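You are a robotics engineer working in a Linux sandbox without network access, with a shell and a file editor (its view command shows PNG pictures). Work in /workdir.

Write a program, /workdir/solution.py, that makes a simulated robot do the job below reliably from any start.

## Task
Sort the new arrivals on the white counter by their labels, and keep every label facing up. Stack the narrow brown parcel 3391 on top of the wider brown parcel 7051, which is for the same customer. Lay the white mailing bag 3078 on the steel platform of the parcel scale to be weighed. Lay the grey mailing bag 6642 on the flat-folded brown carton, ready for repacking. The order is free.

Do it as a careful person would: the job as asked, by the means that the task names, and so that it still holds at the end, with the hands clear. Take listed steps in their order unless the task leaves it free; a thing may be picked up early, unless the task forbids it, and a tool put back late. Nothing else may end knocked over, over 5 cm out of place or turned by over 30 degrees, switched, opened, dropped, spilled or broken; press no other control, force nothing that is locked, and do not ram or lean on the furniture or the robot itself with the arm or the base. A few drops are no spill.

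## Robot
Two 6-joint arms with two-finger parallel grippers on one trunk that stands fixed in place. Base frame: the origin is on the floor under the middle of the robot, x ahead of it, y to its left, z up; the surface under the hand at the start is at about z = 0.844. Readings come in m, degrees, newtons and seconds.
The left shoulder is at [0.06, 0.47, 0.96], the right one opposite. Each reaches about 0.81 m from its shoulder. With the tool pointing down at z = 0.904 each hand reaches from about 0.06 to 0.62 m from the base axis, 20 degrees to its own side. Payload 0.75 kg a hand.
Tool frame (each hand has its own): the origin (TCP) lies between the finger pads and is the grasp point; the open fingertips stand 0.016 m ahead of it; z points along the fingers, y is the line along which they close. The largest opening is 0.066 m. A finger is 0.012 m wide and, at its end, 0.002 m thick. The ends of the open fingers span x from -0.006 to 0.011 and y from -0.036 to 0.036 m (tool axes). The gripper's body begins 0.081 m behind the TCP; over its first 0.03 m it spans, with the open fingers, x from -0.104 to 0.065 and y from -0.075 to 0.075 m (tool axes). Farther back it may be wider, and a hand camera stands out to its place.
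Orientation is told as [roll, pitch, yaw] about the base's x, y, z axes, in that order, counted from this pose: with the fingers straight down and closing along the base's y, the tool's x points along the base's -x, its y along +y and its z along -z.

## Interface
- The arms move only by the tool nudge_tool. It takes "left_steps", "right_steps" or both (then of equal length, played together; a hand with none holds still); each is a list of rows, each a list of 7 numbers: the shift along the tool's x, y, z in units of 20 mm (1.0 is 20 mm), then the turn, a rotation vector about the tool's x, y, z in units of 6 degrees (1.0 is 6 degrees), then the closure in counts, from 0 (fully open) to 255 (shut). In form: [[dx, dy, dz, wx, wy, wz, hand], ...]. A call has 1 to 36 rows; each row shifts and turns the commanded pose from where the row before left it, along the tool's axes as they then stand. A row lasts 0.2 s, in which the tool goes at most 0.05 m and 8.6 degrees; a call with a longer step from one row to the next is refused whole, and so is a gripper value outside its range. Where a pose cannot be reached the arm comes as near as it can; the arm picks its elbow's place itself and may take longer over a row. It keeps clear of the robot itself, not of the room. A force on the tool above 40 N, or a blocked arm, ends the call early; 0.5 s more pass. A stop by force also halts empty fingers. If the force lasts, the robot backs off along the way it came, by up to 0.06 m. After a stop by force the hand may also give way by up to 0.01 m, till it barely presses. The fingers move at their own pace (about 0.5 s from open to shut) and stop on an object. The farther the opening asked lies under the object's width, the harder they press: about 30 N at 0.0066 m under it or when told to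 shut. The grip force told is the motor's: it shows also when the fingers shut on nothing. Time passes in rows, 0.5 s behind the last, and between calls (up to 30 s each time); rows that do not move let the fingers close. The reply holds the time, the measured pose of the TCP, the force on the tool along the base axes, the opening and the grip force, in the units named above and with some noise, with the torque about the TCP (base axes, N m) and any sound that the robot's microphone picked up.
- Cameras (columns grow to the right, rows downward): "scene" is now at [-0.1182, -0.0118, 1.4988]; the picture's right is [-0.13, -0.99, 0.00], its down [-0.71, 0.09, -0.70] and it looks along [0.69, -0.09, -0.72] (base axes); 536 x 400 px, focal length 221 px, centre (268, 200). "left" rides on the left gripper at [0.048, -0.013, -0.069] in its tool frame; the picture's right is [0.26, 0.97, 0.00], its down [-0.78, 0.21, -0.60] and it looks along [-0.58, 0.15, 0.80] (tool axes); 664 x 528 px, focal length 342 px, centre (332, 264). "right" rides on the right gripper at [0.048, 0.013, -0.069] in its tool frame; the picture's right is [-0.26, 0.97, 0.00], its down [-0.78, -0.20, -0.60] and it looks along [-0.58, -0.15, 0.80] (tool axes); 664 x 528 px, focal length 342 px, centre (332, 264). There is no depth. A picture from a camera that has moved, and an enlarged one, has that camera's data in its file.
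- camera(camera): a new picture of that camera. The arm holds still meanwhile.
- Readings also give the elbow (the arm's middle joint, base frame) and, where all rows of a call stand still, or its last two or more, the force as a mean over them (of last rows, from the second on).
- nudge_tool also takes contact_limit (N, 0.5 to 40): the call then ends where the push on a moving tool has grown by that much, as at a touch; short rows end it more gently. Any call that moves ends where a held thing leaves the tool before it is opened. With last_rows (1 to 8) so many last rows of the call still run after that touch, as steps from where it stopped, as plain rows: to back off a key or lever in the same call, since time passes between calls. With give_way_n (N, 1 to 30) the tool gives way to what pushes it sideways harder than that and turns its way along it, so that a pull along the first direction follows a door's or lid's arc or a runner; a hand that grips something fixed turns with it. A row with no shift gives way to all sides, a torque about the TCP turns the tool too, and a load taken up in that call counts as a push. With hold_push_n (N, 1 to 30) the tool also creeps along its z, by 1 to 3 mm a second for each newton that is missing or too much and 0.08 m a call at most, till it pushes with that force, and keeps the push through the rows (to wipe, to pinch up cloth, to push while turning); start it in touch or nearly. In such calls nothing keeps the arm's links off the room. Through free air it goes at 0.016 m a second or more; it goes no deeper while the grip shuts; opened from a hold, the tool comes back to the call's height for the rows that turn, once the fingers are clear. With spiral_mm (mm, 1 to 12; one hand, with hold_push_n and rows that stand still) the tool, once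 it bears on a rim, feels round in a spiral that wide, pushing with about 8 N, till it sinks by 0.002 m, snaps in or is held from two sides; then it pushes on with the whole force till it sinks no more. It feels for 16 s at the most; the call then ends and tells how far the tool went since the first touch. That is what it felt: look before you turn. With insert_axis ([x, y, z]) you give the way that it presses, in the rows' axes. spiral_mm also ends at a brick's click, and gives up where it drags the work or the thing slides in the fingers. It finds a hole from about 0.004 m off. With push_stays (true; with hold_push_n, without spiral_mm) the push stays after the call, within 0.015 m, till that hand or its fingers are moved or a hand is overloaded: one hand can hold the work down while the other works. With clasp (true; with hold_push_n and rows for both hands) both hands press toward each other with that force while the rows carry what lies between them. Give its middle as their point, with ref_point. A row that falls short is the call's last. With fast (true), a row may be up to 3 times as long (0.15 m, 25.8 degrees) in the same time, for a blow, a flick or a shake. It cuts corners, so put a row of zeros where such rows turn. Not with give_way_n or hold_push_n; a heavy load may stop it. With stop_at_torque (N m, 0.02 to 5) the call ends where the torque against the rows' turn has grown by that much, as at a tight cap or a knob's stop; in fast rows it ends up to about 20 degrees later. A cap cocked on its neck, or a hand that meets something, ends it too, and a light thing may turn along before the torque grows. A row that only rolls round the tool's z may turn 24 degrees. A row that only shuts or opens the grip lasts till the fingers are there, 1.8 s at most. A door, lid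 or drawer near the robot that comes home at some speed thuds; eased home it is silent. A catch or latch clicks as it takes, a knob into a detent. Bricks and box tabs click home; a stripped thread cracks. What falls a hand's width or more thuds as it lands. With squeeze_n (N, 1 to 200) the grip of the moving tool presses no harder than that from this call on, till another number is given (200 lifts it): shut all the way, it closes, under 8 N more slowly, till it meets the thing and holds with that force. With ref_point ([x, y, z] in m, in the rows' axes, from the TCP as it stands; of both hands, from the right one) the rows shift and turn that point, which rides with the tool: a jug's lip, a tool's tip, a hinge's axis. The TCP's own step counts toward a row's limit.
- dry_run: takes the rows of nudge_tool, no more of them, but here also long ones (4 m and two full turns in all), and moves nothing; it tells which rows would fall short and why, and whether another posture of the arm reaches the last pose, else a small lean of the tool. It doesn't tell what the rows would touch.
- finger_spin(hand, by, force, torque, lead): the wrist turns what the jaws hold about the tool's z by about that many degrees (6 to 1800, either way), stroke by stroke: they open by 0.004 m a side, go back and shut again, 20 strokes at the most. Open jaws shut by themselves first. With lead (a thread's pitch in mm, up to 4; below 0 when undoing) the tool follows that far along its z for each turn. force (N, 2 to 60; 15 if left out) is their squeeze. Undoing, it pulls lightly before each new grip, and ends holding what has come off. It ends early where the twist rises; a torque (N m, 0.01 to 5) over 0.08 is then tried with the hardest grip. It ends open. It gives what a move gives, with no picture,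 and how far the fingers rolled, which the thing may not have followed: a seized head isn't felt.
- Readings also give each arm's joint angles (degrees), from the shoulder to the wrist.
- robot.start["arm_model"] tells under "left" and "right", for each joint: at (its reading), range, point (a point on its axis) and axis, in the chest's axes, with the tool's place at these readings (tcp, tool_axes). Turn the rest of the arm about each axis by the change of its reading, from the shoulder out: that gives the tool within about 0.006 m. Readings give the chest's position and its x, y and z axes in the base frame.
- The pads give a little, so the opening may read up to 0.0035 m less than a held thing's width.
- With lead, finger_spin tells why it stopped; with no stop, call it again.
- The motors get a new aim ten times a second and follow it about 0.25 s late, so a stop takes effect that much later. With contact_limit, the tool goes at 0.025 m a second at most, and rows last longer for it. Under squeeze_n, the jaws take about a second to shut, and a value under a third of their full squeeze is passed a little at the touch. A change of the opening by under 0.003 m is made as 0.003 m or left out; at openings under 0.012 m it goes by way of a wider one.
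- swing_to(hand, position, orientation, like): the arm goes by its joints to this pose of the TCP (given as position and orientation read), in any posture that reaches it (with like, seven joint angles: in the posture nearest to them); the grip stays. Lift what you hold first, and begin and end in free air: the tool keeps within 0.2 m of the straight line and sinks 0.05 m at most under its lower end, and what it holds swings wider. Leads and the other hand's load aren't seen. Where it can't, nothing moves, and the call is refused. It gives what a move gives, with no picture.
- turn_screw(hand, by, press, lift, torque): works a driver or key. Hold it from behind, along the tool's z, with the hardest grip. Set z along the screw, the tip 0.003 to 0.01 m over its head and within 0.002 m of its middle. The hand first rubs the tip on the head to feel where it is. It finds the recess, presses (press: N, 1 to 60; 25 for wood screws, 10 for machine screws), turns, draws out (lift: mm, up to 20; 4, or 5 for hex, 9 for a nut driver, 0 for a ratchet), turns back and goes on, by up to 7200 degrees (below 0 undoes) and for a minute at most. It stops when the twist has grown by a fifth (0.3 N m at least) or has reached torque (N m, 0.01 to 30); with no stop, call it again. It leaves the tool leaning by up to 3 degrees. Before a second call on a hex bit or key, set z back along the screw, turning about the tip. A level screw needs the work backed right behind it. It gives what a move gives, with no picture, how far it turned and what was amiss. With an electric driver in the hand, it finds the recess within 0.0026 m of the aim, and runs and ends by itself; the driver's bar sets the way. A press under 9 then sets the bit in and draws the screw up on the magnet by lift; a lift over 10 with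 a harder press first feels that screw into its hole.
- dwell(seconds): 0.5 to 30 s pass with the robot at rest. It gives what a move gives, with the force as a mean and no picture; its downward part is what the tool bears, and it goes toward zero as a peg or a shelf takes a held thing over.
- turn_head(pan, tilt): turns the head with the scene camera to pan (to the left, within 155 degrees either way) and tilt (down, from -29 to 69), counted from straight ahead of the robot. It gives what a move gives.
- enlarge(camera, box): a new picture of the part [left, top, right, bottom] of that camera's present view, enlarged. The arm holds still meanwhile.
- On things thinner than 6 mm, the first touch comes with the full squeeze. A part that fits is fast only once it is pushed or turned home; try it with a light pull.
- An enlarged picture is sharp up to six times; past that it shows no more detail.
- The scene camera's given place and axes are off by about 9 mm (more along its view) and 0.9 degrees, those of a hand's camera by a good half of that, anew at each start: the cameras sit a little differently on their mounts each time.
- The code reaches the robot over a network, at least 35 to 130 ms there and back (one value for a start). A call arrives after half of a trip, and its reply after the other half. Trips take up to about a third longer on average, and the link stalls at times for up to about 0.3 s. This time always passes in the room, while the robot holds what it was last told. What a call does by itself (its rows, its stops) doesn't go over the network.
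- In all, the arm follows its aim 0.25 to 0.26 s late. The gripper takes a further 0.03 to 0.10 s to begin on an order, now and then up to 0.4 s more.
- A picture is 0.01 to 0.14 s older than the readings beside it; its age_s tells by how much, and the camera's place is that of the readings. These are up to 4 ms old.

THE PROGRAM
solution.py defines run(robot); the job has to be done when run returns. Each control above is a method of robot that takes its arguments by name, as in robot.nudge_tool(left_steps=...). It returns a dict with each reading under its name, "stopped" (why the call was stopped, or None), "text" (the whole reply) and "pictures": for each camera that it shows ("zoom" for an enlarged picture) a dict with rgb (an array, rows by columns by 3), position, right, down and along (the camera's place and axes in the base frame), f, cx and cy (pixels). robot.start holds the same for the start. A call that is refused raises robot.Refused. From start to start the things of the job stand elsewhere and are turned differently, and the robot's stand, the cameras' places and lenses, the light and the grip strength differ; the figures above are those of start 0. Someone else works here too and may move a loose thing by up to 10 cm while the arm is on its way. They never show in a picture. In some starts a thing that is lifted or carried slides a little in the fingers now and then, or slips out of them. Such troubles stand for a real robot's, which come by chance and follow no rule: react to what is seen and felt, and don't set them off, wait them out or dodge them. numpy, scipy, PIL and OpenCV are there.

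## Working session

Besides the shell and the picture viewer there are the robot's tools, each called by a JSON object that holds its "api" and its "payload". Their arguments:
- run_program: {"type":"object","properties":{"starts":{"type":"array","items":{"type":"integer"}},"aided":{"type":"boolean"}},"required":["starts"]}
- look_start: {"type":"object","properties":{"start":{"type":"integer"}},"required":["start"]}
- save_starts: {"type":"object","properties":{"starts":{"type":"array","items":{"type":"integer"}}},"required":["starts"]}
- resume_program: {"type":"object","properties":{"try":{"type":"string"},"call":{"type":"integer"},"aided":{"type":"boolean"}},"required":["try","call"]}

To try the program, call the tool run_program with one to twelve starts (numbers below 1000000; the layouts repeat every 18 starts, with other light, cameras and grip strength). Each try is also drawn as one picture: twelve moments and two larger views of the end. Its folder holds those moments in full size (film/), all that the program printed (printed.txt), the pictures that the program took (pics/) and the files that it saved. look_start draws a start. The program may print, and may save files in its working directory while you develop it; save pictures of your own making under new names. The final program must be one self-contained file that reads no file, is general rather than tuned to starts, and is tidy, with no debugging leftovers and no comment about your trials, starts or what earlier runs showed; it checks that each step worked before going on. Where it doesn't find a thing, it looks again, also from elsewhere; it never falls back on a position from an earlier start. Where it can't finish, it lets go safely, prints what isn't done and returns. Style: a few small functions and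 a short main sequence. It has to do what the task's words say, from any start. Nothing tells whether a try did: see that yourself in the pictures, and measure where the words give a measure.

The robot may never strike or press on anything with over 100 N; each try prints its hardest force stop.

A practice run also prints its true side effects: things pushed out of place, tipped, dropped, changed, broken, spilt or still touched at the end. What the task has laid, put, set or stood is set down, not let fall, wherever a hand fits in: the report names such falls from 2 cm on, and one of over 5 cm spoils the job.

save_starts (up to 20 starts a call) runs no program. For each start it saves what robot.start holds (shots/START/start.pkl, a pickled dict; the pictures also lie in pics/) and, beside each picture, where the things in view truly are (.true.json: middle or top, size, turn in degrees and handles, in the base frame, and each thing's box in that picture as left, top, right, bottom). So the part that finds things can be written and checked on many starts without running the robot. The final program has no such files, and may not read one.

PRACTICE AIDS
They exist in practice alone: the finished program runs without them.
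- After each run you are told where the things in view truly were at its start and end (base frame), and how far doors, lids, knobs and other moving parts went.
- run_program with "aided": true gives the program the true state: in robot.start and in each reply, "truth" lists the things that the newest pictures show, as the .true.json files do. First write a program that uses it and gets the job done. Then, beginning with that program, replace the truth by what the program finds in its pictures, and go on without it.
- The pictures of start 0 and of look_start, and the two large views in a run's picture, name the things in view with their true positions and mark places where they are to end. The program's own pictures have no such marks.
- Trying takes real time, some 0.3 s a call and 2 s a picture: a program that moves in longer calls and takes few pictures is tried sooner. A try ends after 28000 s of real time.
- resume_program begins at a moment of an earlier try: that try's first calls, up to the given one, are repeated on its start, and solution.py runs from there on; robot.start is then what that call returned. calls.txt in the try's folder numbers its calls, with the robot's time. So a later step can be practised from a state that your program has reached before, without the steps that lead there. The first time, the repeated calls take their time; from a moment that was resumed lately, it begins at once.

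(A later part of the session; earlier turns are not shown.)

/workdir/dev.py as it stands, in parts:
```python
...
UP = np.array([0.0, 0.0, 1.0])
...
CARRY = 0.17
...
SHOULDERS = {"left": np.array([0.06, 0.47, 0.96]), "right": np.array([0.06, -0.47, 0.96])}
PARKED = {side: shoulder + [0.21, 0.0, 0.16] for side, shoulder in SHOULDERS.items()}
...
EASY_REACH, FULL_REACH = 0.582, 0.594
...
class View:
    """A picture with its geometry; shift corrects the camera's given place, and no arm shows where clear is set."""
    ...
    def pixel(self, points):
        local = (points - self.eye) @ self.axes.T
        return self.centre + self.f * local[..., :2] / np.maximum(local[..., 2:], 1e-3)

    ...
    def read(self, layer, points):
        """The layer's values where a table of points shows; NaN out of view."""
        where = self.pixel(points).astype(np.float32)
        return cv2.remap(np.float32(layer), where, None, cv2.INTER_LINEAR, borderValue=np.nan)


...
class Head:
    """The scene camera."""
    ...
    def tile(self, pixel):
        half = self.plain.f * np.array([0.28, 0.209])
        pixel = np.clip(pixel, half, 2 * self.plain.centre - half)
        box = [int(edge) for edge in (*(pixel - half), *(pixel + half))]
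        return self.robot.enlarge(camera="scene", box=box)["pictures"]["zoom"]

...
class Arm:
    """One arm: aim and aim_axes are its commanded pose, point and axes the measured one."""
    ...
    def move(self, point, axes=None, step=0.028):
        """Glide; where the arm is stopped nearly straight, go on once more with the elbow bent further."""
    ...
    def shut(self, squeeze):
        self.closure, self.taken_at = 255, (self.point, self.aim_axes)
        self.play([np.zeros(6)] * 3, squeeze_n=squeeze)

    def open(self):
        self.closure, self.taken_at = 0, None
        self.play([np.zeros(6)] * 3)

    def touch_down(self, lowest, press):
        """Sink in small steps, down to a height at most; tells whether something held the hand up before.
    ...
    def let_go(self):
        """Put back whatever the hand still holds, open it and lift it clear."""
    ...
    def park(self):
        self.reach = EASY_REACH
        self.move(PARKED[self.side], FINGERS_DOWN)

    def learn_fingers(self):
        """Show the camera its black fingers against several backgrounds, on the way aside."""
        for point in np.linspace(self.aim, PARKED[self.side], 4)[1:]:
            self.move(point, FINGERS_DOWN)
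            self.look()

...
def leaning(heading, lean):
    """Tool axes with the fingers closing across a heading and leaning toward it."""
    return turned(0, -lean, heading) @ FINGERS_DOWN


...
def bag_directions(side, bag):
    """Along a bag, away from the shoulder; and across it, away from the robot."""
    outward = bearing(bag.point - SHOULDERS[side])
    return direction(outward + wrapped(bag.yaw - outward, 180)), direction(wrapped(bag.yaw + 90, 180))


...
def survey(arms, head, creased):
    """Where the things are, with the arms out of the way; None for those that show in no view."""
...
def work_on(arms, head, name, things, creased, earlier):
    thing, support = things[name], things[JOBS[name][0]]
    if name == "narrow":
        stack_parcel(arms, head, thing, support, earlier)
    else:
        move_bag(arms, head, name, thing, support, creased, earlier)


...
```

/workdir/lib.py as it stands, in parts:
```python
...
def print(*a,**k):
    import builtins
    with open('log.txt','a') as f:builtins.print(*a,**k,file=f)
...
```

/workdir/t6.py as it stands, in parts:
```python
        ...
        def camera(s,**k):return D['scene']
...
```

View /workdir/v/a.png

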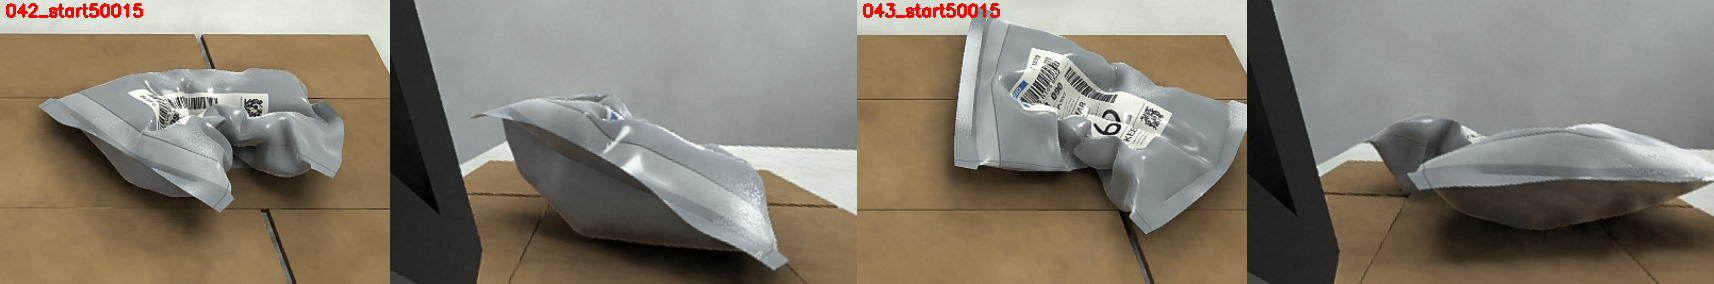

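```bash
cd /workdir && cat > r2.py <<'E'

def snap(arm,head,p,name):
    back=arm.aim,arm.aim_axes
    arm.move(PARKED[arm.side]-[0.05,0,0],arm.aim_axes)
    t=head.tile(head.plain.pixel(p-head.shift));v=View(t,head.shift);u=v.pixel(p+0.03*UP)
    im=cv2.getRectSubPix(t['rgb'],(400,310),(float(u[0]),float(u[1])));cv2.imwrite(name+'.png',im[...,::-1])
    return back
_lay=lay_bag
def lay_bag(arm, head, bag, target, find_target):
    along, across = bag_directions(arm.side, bag)
    _lay(arm, head, bag, target, find_target)
    name='w' if target.point[2]>0.87 else 'g'
    aim,axes=snap(arm,head,target.point,name+'0')
    arm.move(aim,axes)
    PAT(arm,aim-0.12*UP,across,target)
    snap(arm,head,target.point,name+'1')
def C(a,rel,across,target):
    a.shut(20);a.move(rel+0.06*UP-0.02*across);a.move(a.aim-0.06*UP,step=0.01);a.touch_down(target.point[2],0.008);print(a.point[2]-target.point[2])
    a.move(a.aim+0.12*UP);a.open()
def run(robot):
    arms = {side: Arm(robot, side) for side in SHOULDERS};head=Head(robot)
    for arm in arms.values():arm.learn_fingers()
    things=survey(arms,head,{})
    for name in ('white','grey'):
        try: work_on(arms,head,name,things,{},0)
        except Setback as e:
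            print(name,e)
            for arm in arms.values():arm.let_go()
        for arm in arms.values():arm.park()
E
cat > ba.py <<'E'
import sys,glob,cv2,numpy as np,os
rows=[]
for r in sys.argv[1:]:
    for d in sorted(glob.glob(f'runs/{r}_*')):
        ims=[cv2.imread(f'{d}/{n}.png') if os.path.exists(f'{d}/{n}.png') else np.zeros((310,400,3),np.uint8) for n in ('w0','w1','g0','g1')]
        im=cv2.resize(np.hstack(ims),None,fx=0.55,fy=0.55,interpolation=cv2.INTER_AREA); cv2.putText(im,d[5:],(5,16),0,0.55,(0,0,255),2); rows.append(np.pad(im,((0,0),(0,8),(0,0))))
if len(rows)%2: rows.append(rows[0]*0)
cv2.imwrite('v/a.png',np.vstack([np.hstack(rows[i:i+2]) for i in range(0,len(rows),2)]))
E
(cat dev.py r2.py; echo "PAT=C") > solution.py
```

```text
(no output)
```

{"api": "run_program", "payload": {"starts": [50004,50008,50012,50015,50006,50007,50009,50014,50016,50021]}}

```text
start 50004: the program ran to its end; ended at 133 s after 105 calls; force stops 0; side effects: none; picture: runs/044_start50004/film.png
truly, at the start (base frame, m): parcel middle [0.368, -0.059, 0.881], turned 175.0 degrees; parcel middle [0.557, -0.042, 0.891], turned -128.0 degrees; mailing bag middle [0.624, 0.198, 0.854]; scale platform top [0.399, 0.23, 0.888], turned -90.0 degrees; mailing bag middle [0.641, -0.33, 0.857]; flat-folded carton middle [0.38, -0.37, 0.847], turned -90.0 degrees; scale tare key middle [0.254, 0.15, 0.877], slid to -0.0 (shut 0.0, open 0.002); parcel scale middle [0.37, 0.23, 0.866], turned -90.0 degrees; scale power switch middle [0.255, 0.315, 0.879], turned to 12.0 degrees (shut -12.0, open 12.0)
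truly, at the end (base frame, m): parcel middle [0.368, -0.059, 0.881], turned 175.0 degrees; parcel middle [0.557, -0.042, 0.891], turned -128.0 degrees; mailing bag middle [0.412, 0.234, 0.908]; scale platform top [0.399, 0.23, 0.888], turned -90.0 degrees; mailing bag middle [0.411, -0.361, 0.88]; flat-folded carton middle [0.379, -0.37, 0.847], turned -90.0 degrees; scale power switch middle [0.255, 0.315, 0.879], turned to 12.0 degrees (shut -12.0, open 12.0); parcel scale middle [0.37, 0.23, 0.866], turned -90.0 degrees; scale tare key middle [0.254, 0.15, 0.877], slid to -0.0 (shut 0.0, open 0.002)
truly, parts that move: scale tare key slides from 0 (shut) to 2 (open) mm: -0 at the start, -0 to -0 on the way, -0 at the end; scale power switch turns from -12 (shut) to 12 (open) degrees: 12 at the start, 12 to 12 on the way, 12 at the end
0.026100000000000012
0.015199999999999991

start 50008: the program ran to its end; ended at 134 s after 104 calls; force stops 0; side effects: none; picture: runs/044_start50008/film.png
truly, at the start (base frame, m): parcel middle [0.396, -0.112, 0.881], turned 135.0 degrees; parcel middle [0.592, -0.085, 0.891], turned -172.0 degrees; mailing bag middle [0.624, 0.149, 0.854]; scale platform top [0.399, 0.18, 0.888], turned -90.0 degrees; mailing bag middle [0.641, -0.38, 0.857]; flat-folded carton middle [0.38, -0.42, 0.847], turned -90.0 degrees; scale tare key middle [0.254, 0.1, 0.877], slid to -0.0 (shut 0.0, open 0.002); parcel scale middle [0.37, 0.18, 0.866], turned -90.0 degrees; scale power switch middle [0.255, 0.265, 0.879], turned to 12.0 degrees (shut -12.0, open 12.0)
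truly, at the end (base frame, m): parcel middle [0.396, -0.112, 0.881], turned 135.0 degrees; parcel middle [0.592, -0.085, 0.891], turned -172.0 degrees; mailing bag middle [0.402, 0.192, 0.908]; scale platform top [0.399, 0.18, 0.888], turned -90.0 degrees; mailing bag middle [0.402, -0.421, 0.878]; flat-folded carton middle [0.379, -0.42, 0.847], turned -90.0 degrees; scale power switch middle [0.255, 0.265, 0.879], turned to 12.0 degrees (shut -12.0, open 12.0); parcel scale middle [0.37, 0.18, 0.866], turned -90.0 degrees; scale tare key middle [0.254, 0.1, 0.877], slid to -0.0 (shut 0.0, open 0.002)
truly, parts that move: scale tare key slides from 0 (shut) to 2 (open) mm: -0 at the start, -0 to -0 on the way, -0 at the end; scale power switch turns from -12 (shut) to 12 (open) degrees: 12 at the start, 12 to 12 on the way, 12 at the end
0.024799999999999933
0.015199999999999991

start 50012: the program ran to its end; ended at 137 s after 107 calls; force stops 0; side effects: none; picture: runs/044_start50012/film.png
truly, at the start (base frame, m): parcel middle [0.395, -0.016, 0.881], turned 44.0 degrees; parcel middle [0.619, -0.05, 0.891], turned 52.0 degrees; mailing bag middle [0.624, 0.198, 0.854]; scale platform top [0.399, 0.23, 0.888], turned -90.0 degrees; mailing bag middle [0.641, -0.33, 0.857]; flat-folded carton middle [0.38, -0.37, 0.847], turned -90.0 degrees; scale tare key middle [0.254, 0.15, 0.877], slid to -0.0 (shut 0.0, open 0.002); parcel scale middle [0.37, 0.23, 0.866], turned -90.0 degrees; scale power switch middle [0.255, 0.315, 0.879], turned to 12.0 degrees (shut -12.0, open 12.0)
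truly, at the end (base frame, m): parcel middle [0.395, -0.016, 0.881], turned 44.0 degrees; parcel middle [0.619, -0.05, 0.891], turned 52.0 degrees; mailing bag middle [0.399, 0.224, 0.902]; scale platform top [0.399, 0.23, 0.888], turned -90.0 degrees; mailing bag middle [0.368, -0.369, 0.879]; flat-folded carton middle [0.373, -0.372, 0.847], turned -89.0 degrees; scale power switch middle [0.255, 0.315, 0.879], turned to 12.0 degrees (shut -12.0, open 12.0); parcel scale middle [0.37, 0.23, 0.866], turned -90.0 degrees; scale tare key middle [0.254, 0.15, 0.877], slid to -0.0 (shut 0.0, open 0.002)
truly, parts that move: scale tare key slides from 0 (shut) to 2 (open) mm: -0 at the start, -0 to -0 on the way, -0 at the end; scale power switch turns from -12 (shut) to 12 (open) degrees: 12 at the start, 12 to 12 on the way, 12 at the end
0.015799999999999925
0.02870000000000006

start 50015: the program ran to its end; ended at 148 s after 107 calls; force stops 0; side effects: none; picture: runs/044_start50015/film.png
truly, at the start (base frame, m): parcel middle [0.321, 0.032, 0.881], turned 0.0 degrees; parcel middle [0.555, 0.028, 0.891], turned -75.0 degrees; mailing bag middle [0.624, 0.248, 0.854]; scale platform top [0.399, 0.28, 0.888], turned -90.0 degrees; mailing bag middle [0.641, -0.28, 0.857]; flat-folded carton middle [0.38, -0.32, 0.847], turned -90.0 degrees; scale tare key middle [0.254, 0.2, 0.877], slid to -0.0 (shut 0.0, open 0.002); parcel scale middle [0.37, 0.28, 0.866], turned -90.0 degrees; scale power switch middle [0.255, 0.365, 0.879], turned to 12.0 degrees (shut -12.0, open 12.0)
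truly, at the end (base frame, m): parcel middle [0.321, 0.032, 0.881], turned 0.0 degrees; parcel middle [0.555, 0.028, 0.891], turned -75.0 degrees; mailing bag middle [0.391, 0.287, 0.909]; scale platform top [0.399, 0.28, 0.888], turned -90.0 degrees; mailing bag middle [0.398, -0.309, 0.884]; flat-folded carton middle [0.379, -0.32, 0.847], turned -90.0 degrees; scale power switch middle [0.255, 0.365, 0.879], turned to 12.0 degrees (shut -12.0, open 12.0); parcel scale middle [0.37, 0.28, 0.866], turned -90.0 degrees; scale tare key middle [0.254, 0.2, 0.877], slid to -0.0 (shut 0.0, open 0.002)
truly, parts that move: scale tare key slides from 0 (shut) to 2 (open) mm: -0 at the start, -0 to -0 on the way, -0 at the end; scale power switch turns from -12 (shut) to 12 (open) degrees: 12 at the start, 12 to 12 on the way, 12 at the end
0.02959999999999996
0.01629999999999998

start 50006: the program ran to its end; ended at 133 s after 106 calls; force stops 0; side effects: none; picture: runs/044_start50006/film.png
truly, at the start (base frame, m): parcel middle [0.309, -0.114, 0.881], turned 157.0 degrees; parcel middle [0.531, -0.09, 0.891], turned 164.0 degrees; mailing bag middle [0.624, 0.149, 0.854]; scale platform top [0.399, 0.18, 0.888], turned -90.0 degrees; mailing bag middle [0.638, -0.382, 0.855]; flat-folded carton middle [0.413, -0.419, 0.847], turned -85.0 degrees; scale tare key middle [0.254, 0.1, 0.877], slid to -0.0 (shut 0.0, open 0.002); parcel scale middle [0.37, 0.18, 0.866], turned -90.0 degrees; scale power switch middle [0.255, 0.265, 0.879], turned to 12.0 degrees (shut -12.0, open 12.0)
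truly, at the end (base frame, m): parcel middle [0.309, -0.114, 0.881], turned 157.0 degrees; parcel middle [0.531, -0.09, 0.891], turned 164.0 degrees; mailing bag middle [0.405, 0.161, 0.911]; scale platform top [0.399, 0.18, 0.888], turned -90.0 degrees; mailing bag middle [0.439, -0.399, 0.878]; flat-folded carton middle [0.413, -0.419, 0.847], turned -85.0 degrees; scale power switch middle [0.255, 0.265, 0.879], turned to 12.0 degrees (shut -12.0, open 12.0); parcel scale middle [0.37, 0.18, 0.866], turned -90.0 degrees; scale tare key middle [0.254, 0.1, 0.877], slid to -0.0 (shut 0.0, open 0.002)
truly, parts that move: scale tare key slides from 0 (shut) to 2 (open) mm: -0 at the start, -0 to -0 on the way, -0 at the end; scale power switch turns from -12 (shut) to 12 (open) degrees: 12 at the start, 12 to 12 on the way, 12 at the end
0.0232
0.02180000000000004

start 50007: the program ran to its end; ended at 133 s after 105 calls; force stops 0; side effects: none; picture: runs/044_start50007/film.png
truly, at the start (base frame, m): parcel middle [0.308, 0.119, 0.881], turned -46.0 degrees; parcel middle [0.656, 0.138, 0.891], turned 90.0 degrees; mailing bag middle [0.624, 0.348, 0.854]; scale platform top [0.399, 0.38, 0.888], turned -90.0 degrees; mailing bag middle [0.639, -0.184, 0.854]; flat-folded carton middle [0.421, -0.277, 0.847], turned 114.0 degrees; scale tare key middle [0.254, 0.3, 0.877], slid to -0.0 (shut 0.0, open 0.002); parcel scale middle [0.37, 0.38, 0.866], turned -90.0 degrees; scale power switch middle [0.255, 0.465, 0.879], turned to 12.0 degrees (shut -12.0, open 12.0)
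truly, at the end (base frame, m): parcel middle [0.308, 0.119, 0.881], turned -46.0 degrees; parcel middle [0.656, 0.138, 0.891], turned 90.0 degrees; mailing bag middle [0.396, 0.382, 0.907]; scale platform top [0.399, 0.38, 0.888], turned -90.0 degrees; mailing bag middle [0.427, -0.273, 0.873]; flat-folded carton middle [0.417, -0.279, 0.847], turned 113.0 degrees; scale power switch middle [0.255, 0.465, 0.879], turned to 12.0 degrees (shut -12.0, open 12.0); parcel scale middle [0.37, 0.38, 0.866], turned -90.0 degrees; scale tare key middle [0.254, 0.3, 0.877], slid to -0.0 (shut 0.0, open 0.002)
truly, parts that move: scale tare key slides from 0 (shut) to 2 (open) mm: -0 at the start, -0 to -0 on the way, -0 at the end; scale power switch turns from -12 (shut) to 12 (open) degrees: 12 at the start, 12 to 12 on the way, 12 at the end
0.026900000000000035
0.020000000000000018

start 50009: the program ran to its end; ended at 138 s after 102 calls; force stops 0; side effects: none; picture: runs/044_start50009/film.png
truly, at the start (base frame, m): parcel middle [0.369, 0.084, 0.881], turned 74.0 degrees; parcel middle [0.651, 0.141, 0.891], turned 88.0 degrees; mailing bag middle [0.674, 0.349, 0.854]; scale platform top [0.449, 0.38, 0.888], turned -90.0 degrees; mailing bag middle [0.688, -0.182, 0.855]; flat-folded carton middle [0.46, -0.226, 0.847], turned -86.0 degrees; scale tare key middle [0.304, 0.3, 0.877], slid to -0.0 (shut 0.0, open 0.002); parcel scale middle [0.42, 0.38, 0.866], turned -90.0 degrees; scale power switch middle [0.305, 0.465, 0.879], turned to 12.0 degrees (shut -12.0, open 12.0)
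truly, at the end (base frame, m): parcel middle [0.369, 0.084, 0.881], turned 74.0 degrees; parcel middle [0.651, 0.141, 0.891], turned 88.0 degrees; mailing bag middle [0.449, 0.369, 0.909]; mailing bag middle [0.472, -0.193, 0.88]; flat-folded carton middle [0.46, -0.226, 0.847], turned -86.0 degrees; scale power switch middle [0.305, 0.465, 0.879], turned to 12.0 degrees (shut -12.0, open 12.0); scale tare key middle [0.304, 0.3, 0.877], slid to -0.0 (shut 0.0, open 0.002); parcel scale middle [0.42, 0.38, 0.866], turned -90.0 degrees
truly, parts that move: scale tare key slides from 0 (shut) to 2 (open) mm: -0 at the start, -0 to -0 on the way, -0 at the end; scale power switch turns from -12 (shut) to 12 (open) degrees: 12 at the start, 12 to 12 on the way, 12 at the end
0.02629999999999988
0.02410000000000001

start 50014: the program ran to its end; ended at 134 s after 105 calls; force stops 0; side effects: none; picture: runs/044_start50014/film.png
truly, at the start (base frame, m): parcel middle [0.322, 0.017, 0.881], turned -62.0 degrees; parcel middle [0.623, 0.003, 0.891], turned 114.0 degrees; mailing bag middle [0.624, 0.249, 0.854]; scale platform top [0.399, 0.28, 0.888], turned -90.0 degrees; mailing bag middle [0.639, -0.285, 0.855]; flat-folded carton middle [0.427, -0.333, 0.847], turned -91.0 degrees; scale tare key middle [0.254, 0.2, 0.877], slid to -0.0 (shut 0.0, open 0.002); parcel scale middle [0.37, 0.28, 0.866], turned -90.0 degrees; scale power switch middle [0.255, 0.365, 0.879], turned to 12.0 degrees (shut -12.0, open 12.0)
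truly, at the end (base frame, m): parcel middle [0.322, 0.017, 0.881], turned -62.0 degrees; parcel middle [0.623, 0.003, 0.891], turned 114.0 degrees; mailing bag middle [0.41, 0.274, 0.905]; scale platform top [0.399, 0.28, 0.888], turned -90.0 degrees; mailing bag middle [0.431, -0.331, 0.872]; flat-folded carton middle [0.424, -0.333, 0.847], turned -90.0 degrees; scale power switch middle [0.255, 0.365, 0.879], turned to 12.0 degrees (shut -12.0, open 12.0); parcel scale middle [0.37, 0.28, 0.866], turned -90.0 degrees; scale tare key middle [0.254, 0.2, 0.877], slid to -0.0 (shut 0.0, open 0.002)
truly, parts that move: scale tare key slides from 0 (shut) to 2 (open) mm: -0 at the start, -0 to -0 on the way, -0 at the end; scale power switch turns from -12 (shut) to 12 (open) degrees: 12 at the start, 12 to 12 on the way, 12 at the end
0.01849999999999996
0.028900000000000037

start 50016: the program ran to its end; ended at 141 s after 108 calls; force stops 0; side effects: none; picture: runs/044_start50016/film.png
truly, at the start (base frame, m): parcel middle [0.321, 0.046, 0.881], turned 17.0 degrees; parcel middle [0.575, 0.01, 0.891], turned -125.0 degrees; mailing bag middle [0.624, 0.248, 0.854]; scale platform top [0.399, 0.28, 0.888], turned -90.0 degrees; mailing bag middle [0.638, -0.282, 0.855]; flat-folded carton middle [0.412, -0.315, 0.847], turned 95.0 degrees; scale tare key middle [0.254, 0.2, 0.877], slid to -0.0 (shut 0.0, open 0.002); parcel scale middle [0.37, 0.28, 0.866], turned -90.0 degrees; scale power switch middle [0.255, 0.365, 0.879], turned to 12.0 degrees (shut -12.0, open 12.0)
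truly, at the end (base frame, m): parcel middle [0.321, 0.046, 0.881], turned 17.0 degrees; parcel middle [0.575, 0.01, 0.891], turned -125.0 degrees; mailing bag middle [0.421, 0.272, 0.906]; scale platform top [0.399, 0.28, 0.888], turned -90.0 degrees; mailing bag middle [0.418, -0.308, 0.872]; flat-folded carton middle [0.412, -0.315, 0.847], turned 95.0 degrees; scale power switch middle [0.255, 0.365, 0.879], turned to 12.0 degrees (shut -12.0, open 12.0); parcel scale middle [0.37, 0.28, 0.866], turned -90.0 degrees; scale tare key middle [0.254, 0.2, 0.877], slid to -0.0 (shut 0.0, open 0.002)
truly, parts that move: scale tare key slides from 0 (shut) to 2 (open) mm: -0 at the start, -0 to -0 on the way, -0 at the end; scale power switch turns from -12 (shut) to 12 (open) degrees: 12 at the start, 12 to 12 on the way, 12 at the end
0.01529999999999998
0.021299999999999986

start 50021: the program ran to its end; ended at 139 s after 100 calls; force stops 0; side effects: none; picture: runs/044_start50021/film.png
truly, at the start (base frame, m): parcel middle [0.409, -0.015, 0.881], turned -24.0 degrees; parcel middle [0.63, 0.013, 0.891], turned 10.0 degrees; mailing bag middle [0.674, 0.249, 0.854]; scale platform top [0.449, 0.28, 0.888], turned -90.0 degrees; mailing bag middle [0.689, -0.283, 0.855]; flat-folded carton middle [0.467, -0.418, 0.847], turned -95.0 degrees; scale tare key middle [0.304, 0.2, 0.877], slid to -0.0 (shut 0.0, open 0.002); parcel scale middle [0.42, 0.28, 0.866], turned -90.0 degrees; scale power switch middle [0.305, 0.365, 0.879], turned to 12.0 degrees (shut -12.0, open 12.0)
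truly, at the end (base frame, m): parcel middle [0.409, -0.015, 0.881], turned -24.0 degrees; parcel middle [0.63, 0.013, 0.891], turned 10.0 degrees; mailing bag middle [0.453, 0.283, 0.909]; mailing bag middle [0.493, -0.384, 0.873]; flat-folded carton middle [0.472, -0.409, 0.847], turned -101.0 degrees; scale power switch middle [0.305, 0.365, 0.879], turned to 12.0 degrees (shut -12.0, open 12.0); parcel scale middle [0.42, 0.28, 0.866], turned -90.0 degrees; scale tare key middle [0.304, 0.2, 0.877], slid to -0.0 (shut 0.0, open 0.002)
truly, parts that move: scale tare key slides from 0 (shut) to 2 (open) mm: -0 at the start, -0 to -0 on the way, -0 at the end; scale power switch turns from -12 (shut) to 12 (open) degrees: 12 at the start, 12 to 12 on the way, 12 at the end
0.03189999999999993
0.016000000000000014
```

```bash
cd /workdir && python3 ba.py 044
```

```text
(no output)
```

View /workdir/v/a.png

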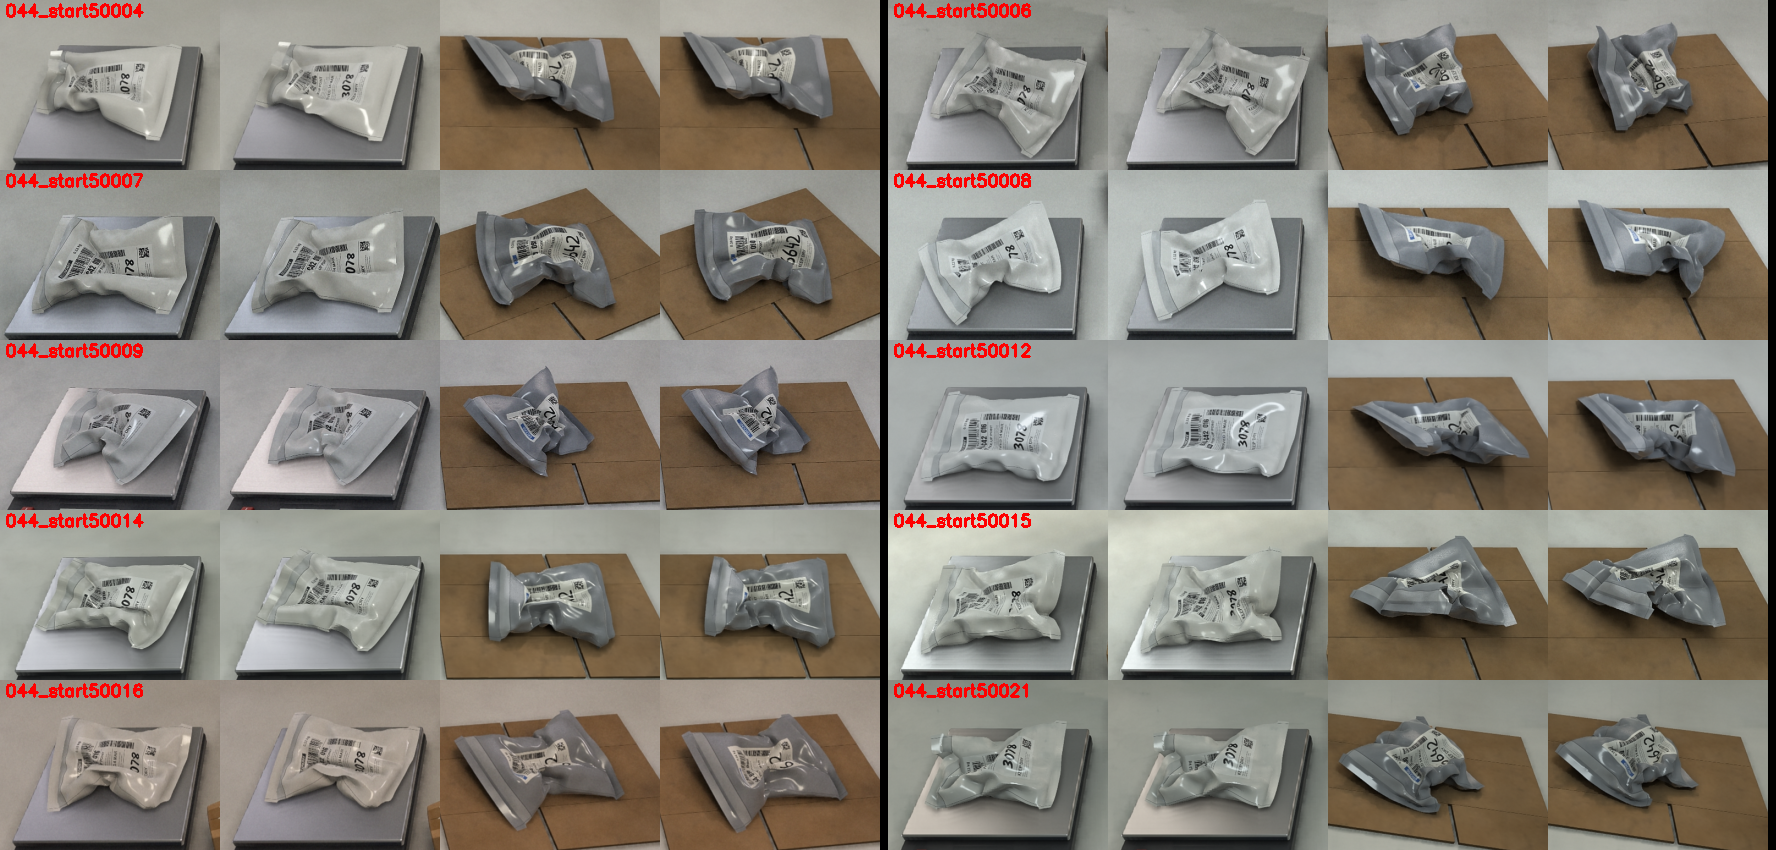

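```bash
cd /workdir && cat > r3.py <<'E'

import os
VAR=int(os.getcwd().split('start')[1])//1000
PATHS={
 61:((0.075,0.13,0),(-0.008,0.078,0),(0.018,0.04,-12)),
 62:((0.075,0.13,0),(-0.008,0.078,12),(0.018,0.04,12),(0.018,0.034,-18)),
 63:((0.075,0.13,0),(-0.008,0.078,12),(0.018,0.04,12)),
}
SHORT={63:0.034}
exec(open('/workdir/r3x.py').read()) if os.path.exists('/workdir/r3x.py') else None
def lay_bag(arm, head, bag, target, find_target):
    along, across = bag_directions(arm.side, bag)
    pinch, axes = arm.taken_at
    offset = (pinch - bag.point) * [1, 1, 0] + 0.008 * along
    arm.move(target.point + offset + 0.085 * across + CARRY * UP, step=0.018)
    for beyond, height, tilt in PATHS[VAR]:
        tilted = Rotation.from_rotvec(tilt * np.cross(UP, across), degrees=True).as_matrix() @ axes
        arm.move(target.point + offset + beyond * across + height * UP, tilted, 0.012)
    arm.open()
    arm.move(arm.aim + 0.12 * UP)
_p=pinch_bag
def pinch_bag(arm,head,bag,short): return _p(arm,head,bag,SHORT.get(VAR,short))
def side(arms,p,name):
    a=arms['right']; a.reach=FULL_REACH
    a.move(np.array([0.3,p[1]-0.2,1.12]),leaning(90,45)); a.move(np.array([p[0],p[1]-0.22,0.91]),leaning(90,48))
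    pic=a.robot.camera(camera='right')["pictures"]['right']
    v=View(pic)
    x,z=np.meshgrid(np.arange(-0.14,0.14,0.0006),np.arange(0.12,-0.05,-0.0006))
    P=np.dstack([p[0]+x,np.full_like(x,p[1]),0.85+z])
    im=cv2.remap(pic['rgb'],v.pixel(P).astype(np.float32),None,cv2.INTER_LINEAR)
    cv2.imwrite(name+'.png',im[...,::-1])
def run(robot):
    arms = {side: Arm(robot, side) for side in SHOULDERS};head=Head(robot)
    arms['right'].learn_fingers()
    things=survey(arms,head,{})
    work_on(arms,head,'grey',things,{},0)
    arms['right'].park()
    p=things['carton'].point
    t=head.tile(head.plain.pixel(p-head.shift));v=View(t,head.shift);u=v.pixel(p+0.03*UP)
    cv2.imwrite('g0.png',cv2.getRectSubPix(t['rgb'],(400,283),(float(u[0]),float(u[1])))[...,::-1])
    side(arms,p,'side')
E
sed -i '/r3x.py/d' r3.py
cat > ts2.py <<'E'
import sys,glob,cv2,numpy as np,os
rows=[]
for r in sys.argv[1:]:
    for d in sorted(glob.glob(f'runs/{r}_*')):
        ims=[cv2.resize(cv2.imread(f'{d}/{n}.png'),(w,170),interpolation=cv2.INTER_AREA) if os.path.exists(f'{d}/{n}.png') else np.zeros((170,w,3),np.uint8) for n,w in (('g0',240),('side',280))]
        im=np.hstack(ims); cv2.putText(im,d[5:],(5,16),0,0.55,(0,0,255),2); rows.append(im)
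while len(rows)%4: rows.append(rows[0]*0)
cv2.imwrite('v/a.png',np.hstack([np.vstack(rows[i:i+4]) for i in range(0,len(rows),4)]))
E
cat dev.py r3.py > solution.py; python3 -c "
for v in (61,62,63): print([next(n for n in range(v*1000,v*1000+18) if n%18==l) for l in (0,4,8,11)])"
```

```text
[61002, 61006, 61010, 61013]
[62010, 62014, 62000, 62003]
[63000, 63004, 63008, 63011]
```

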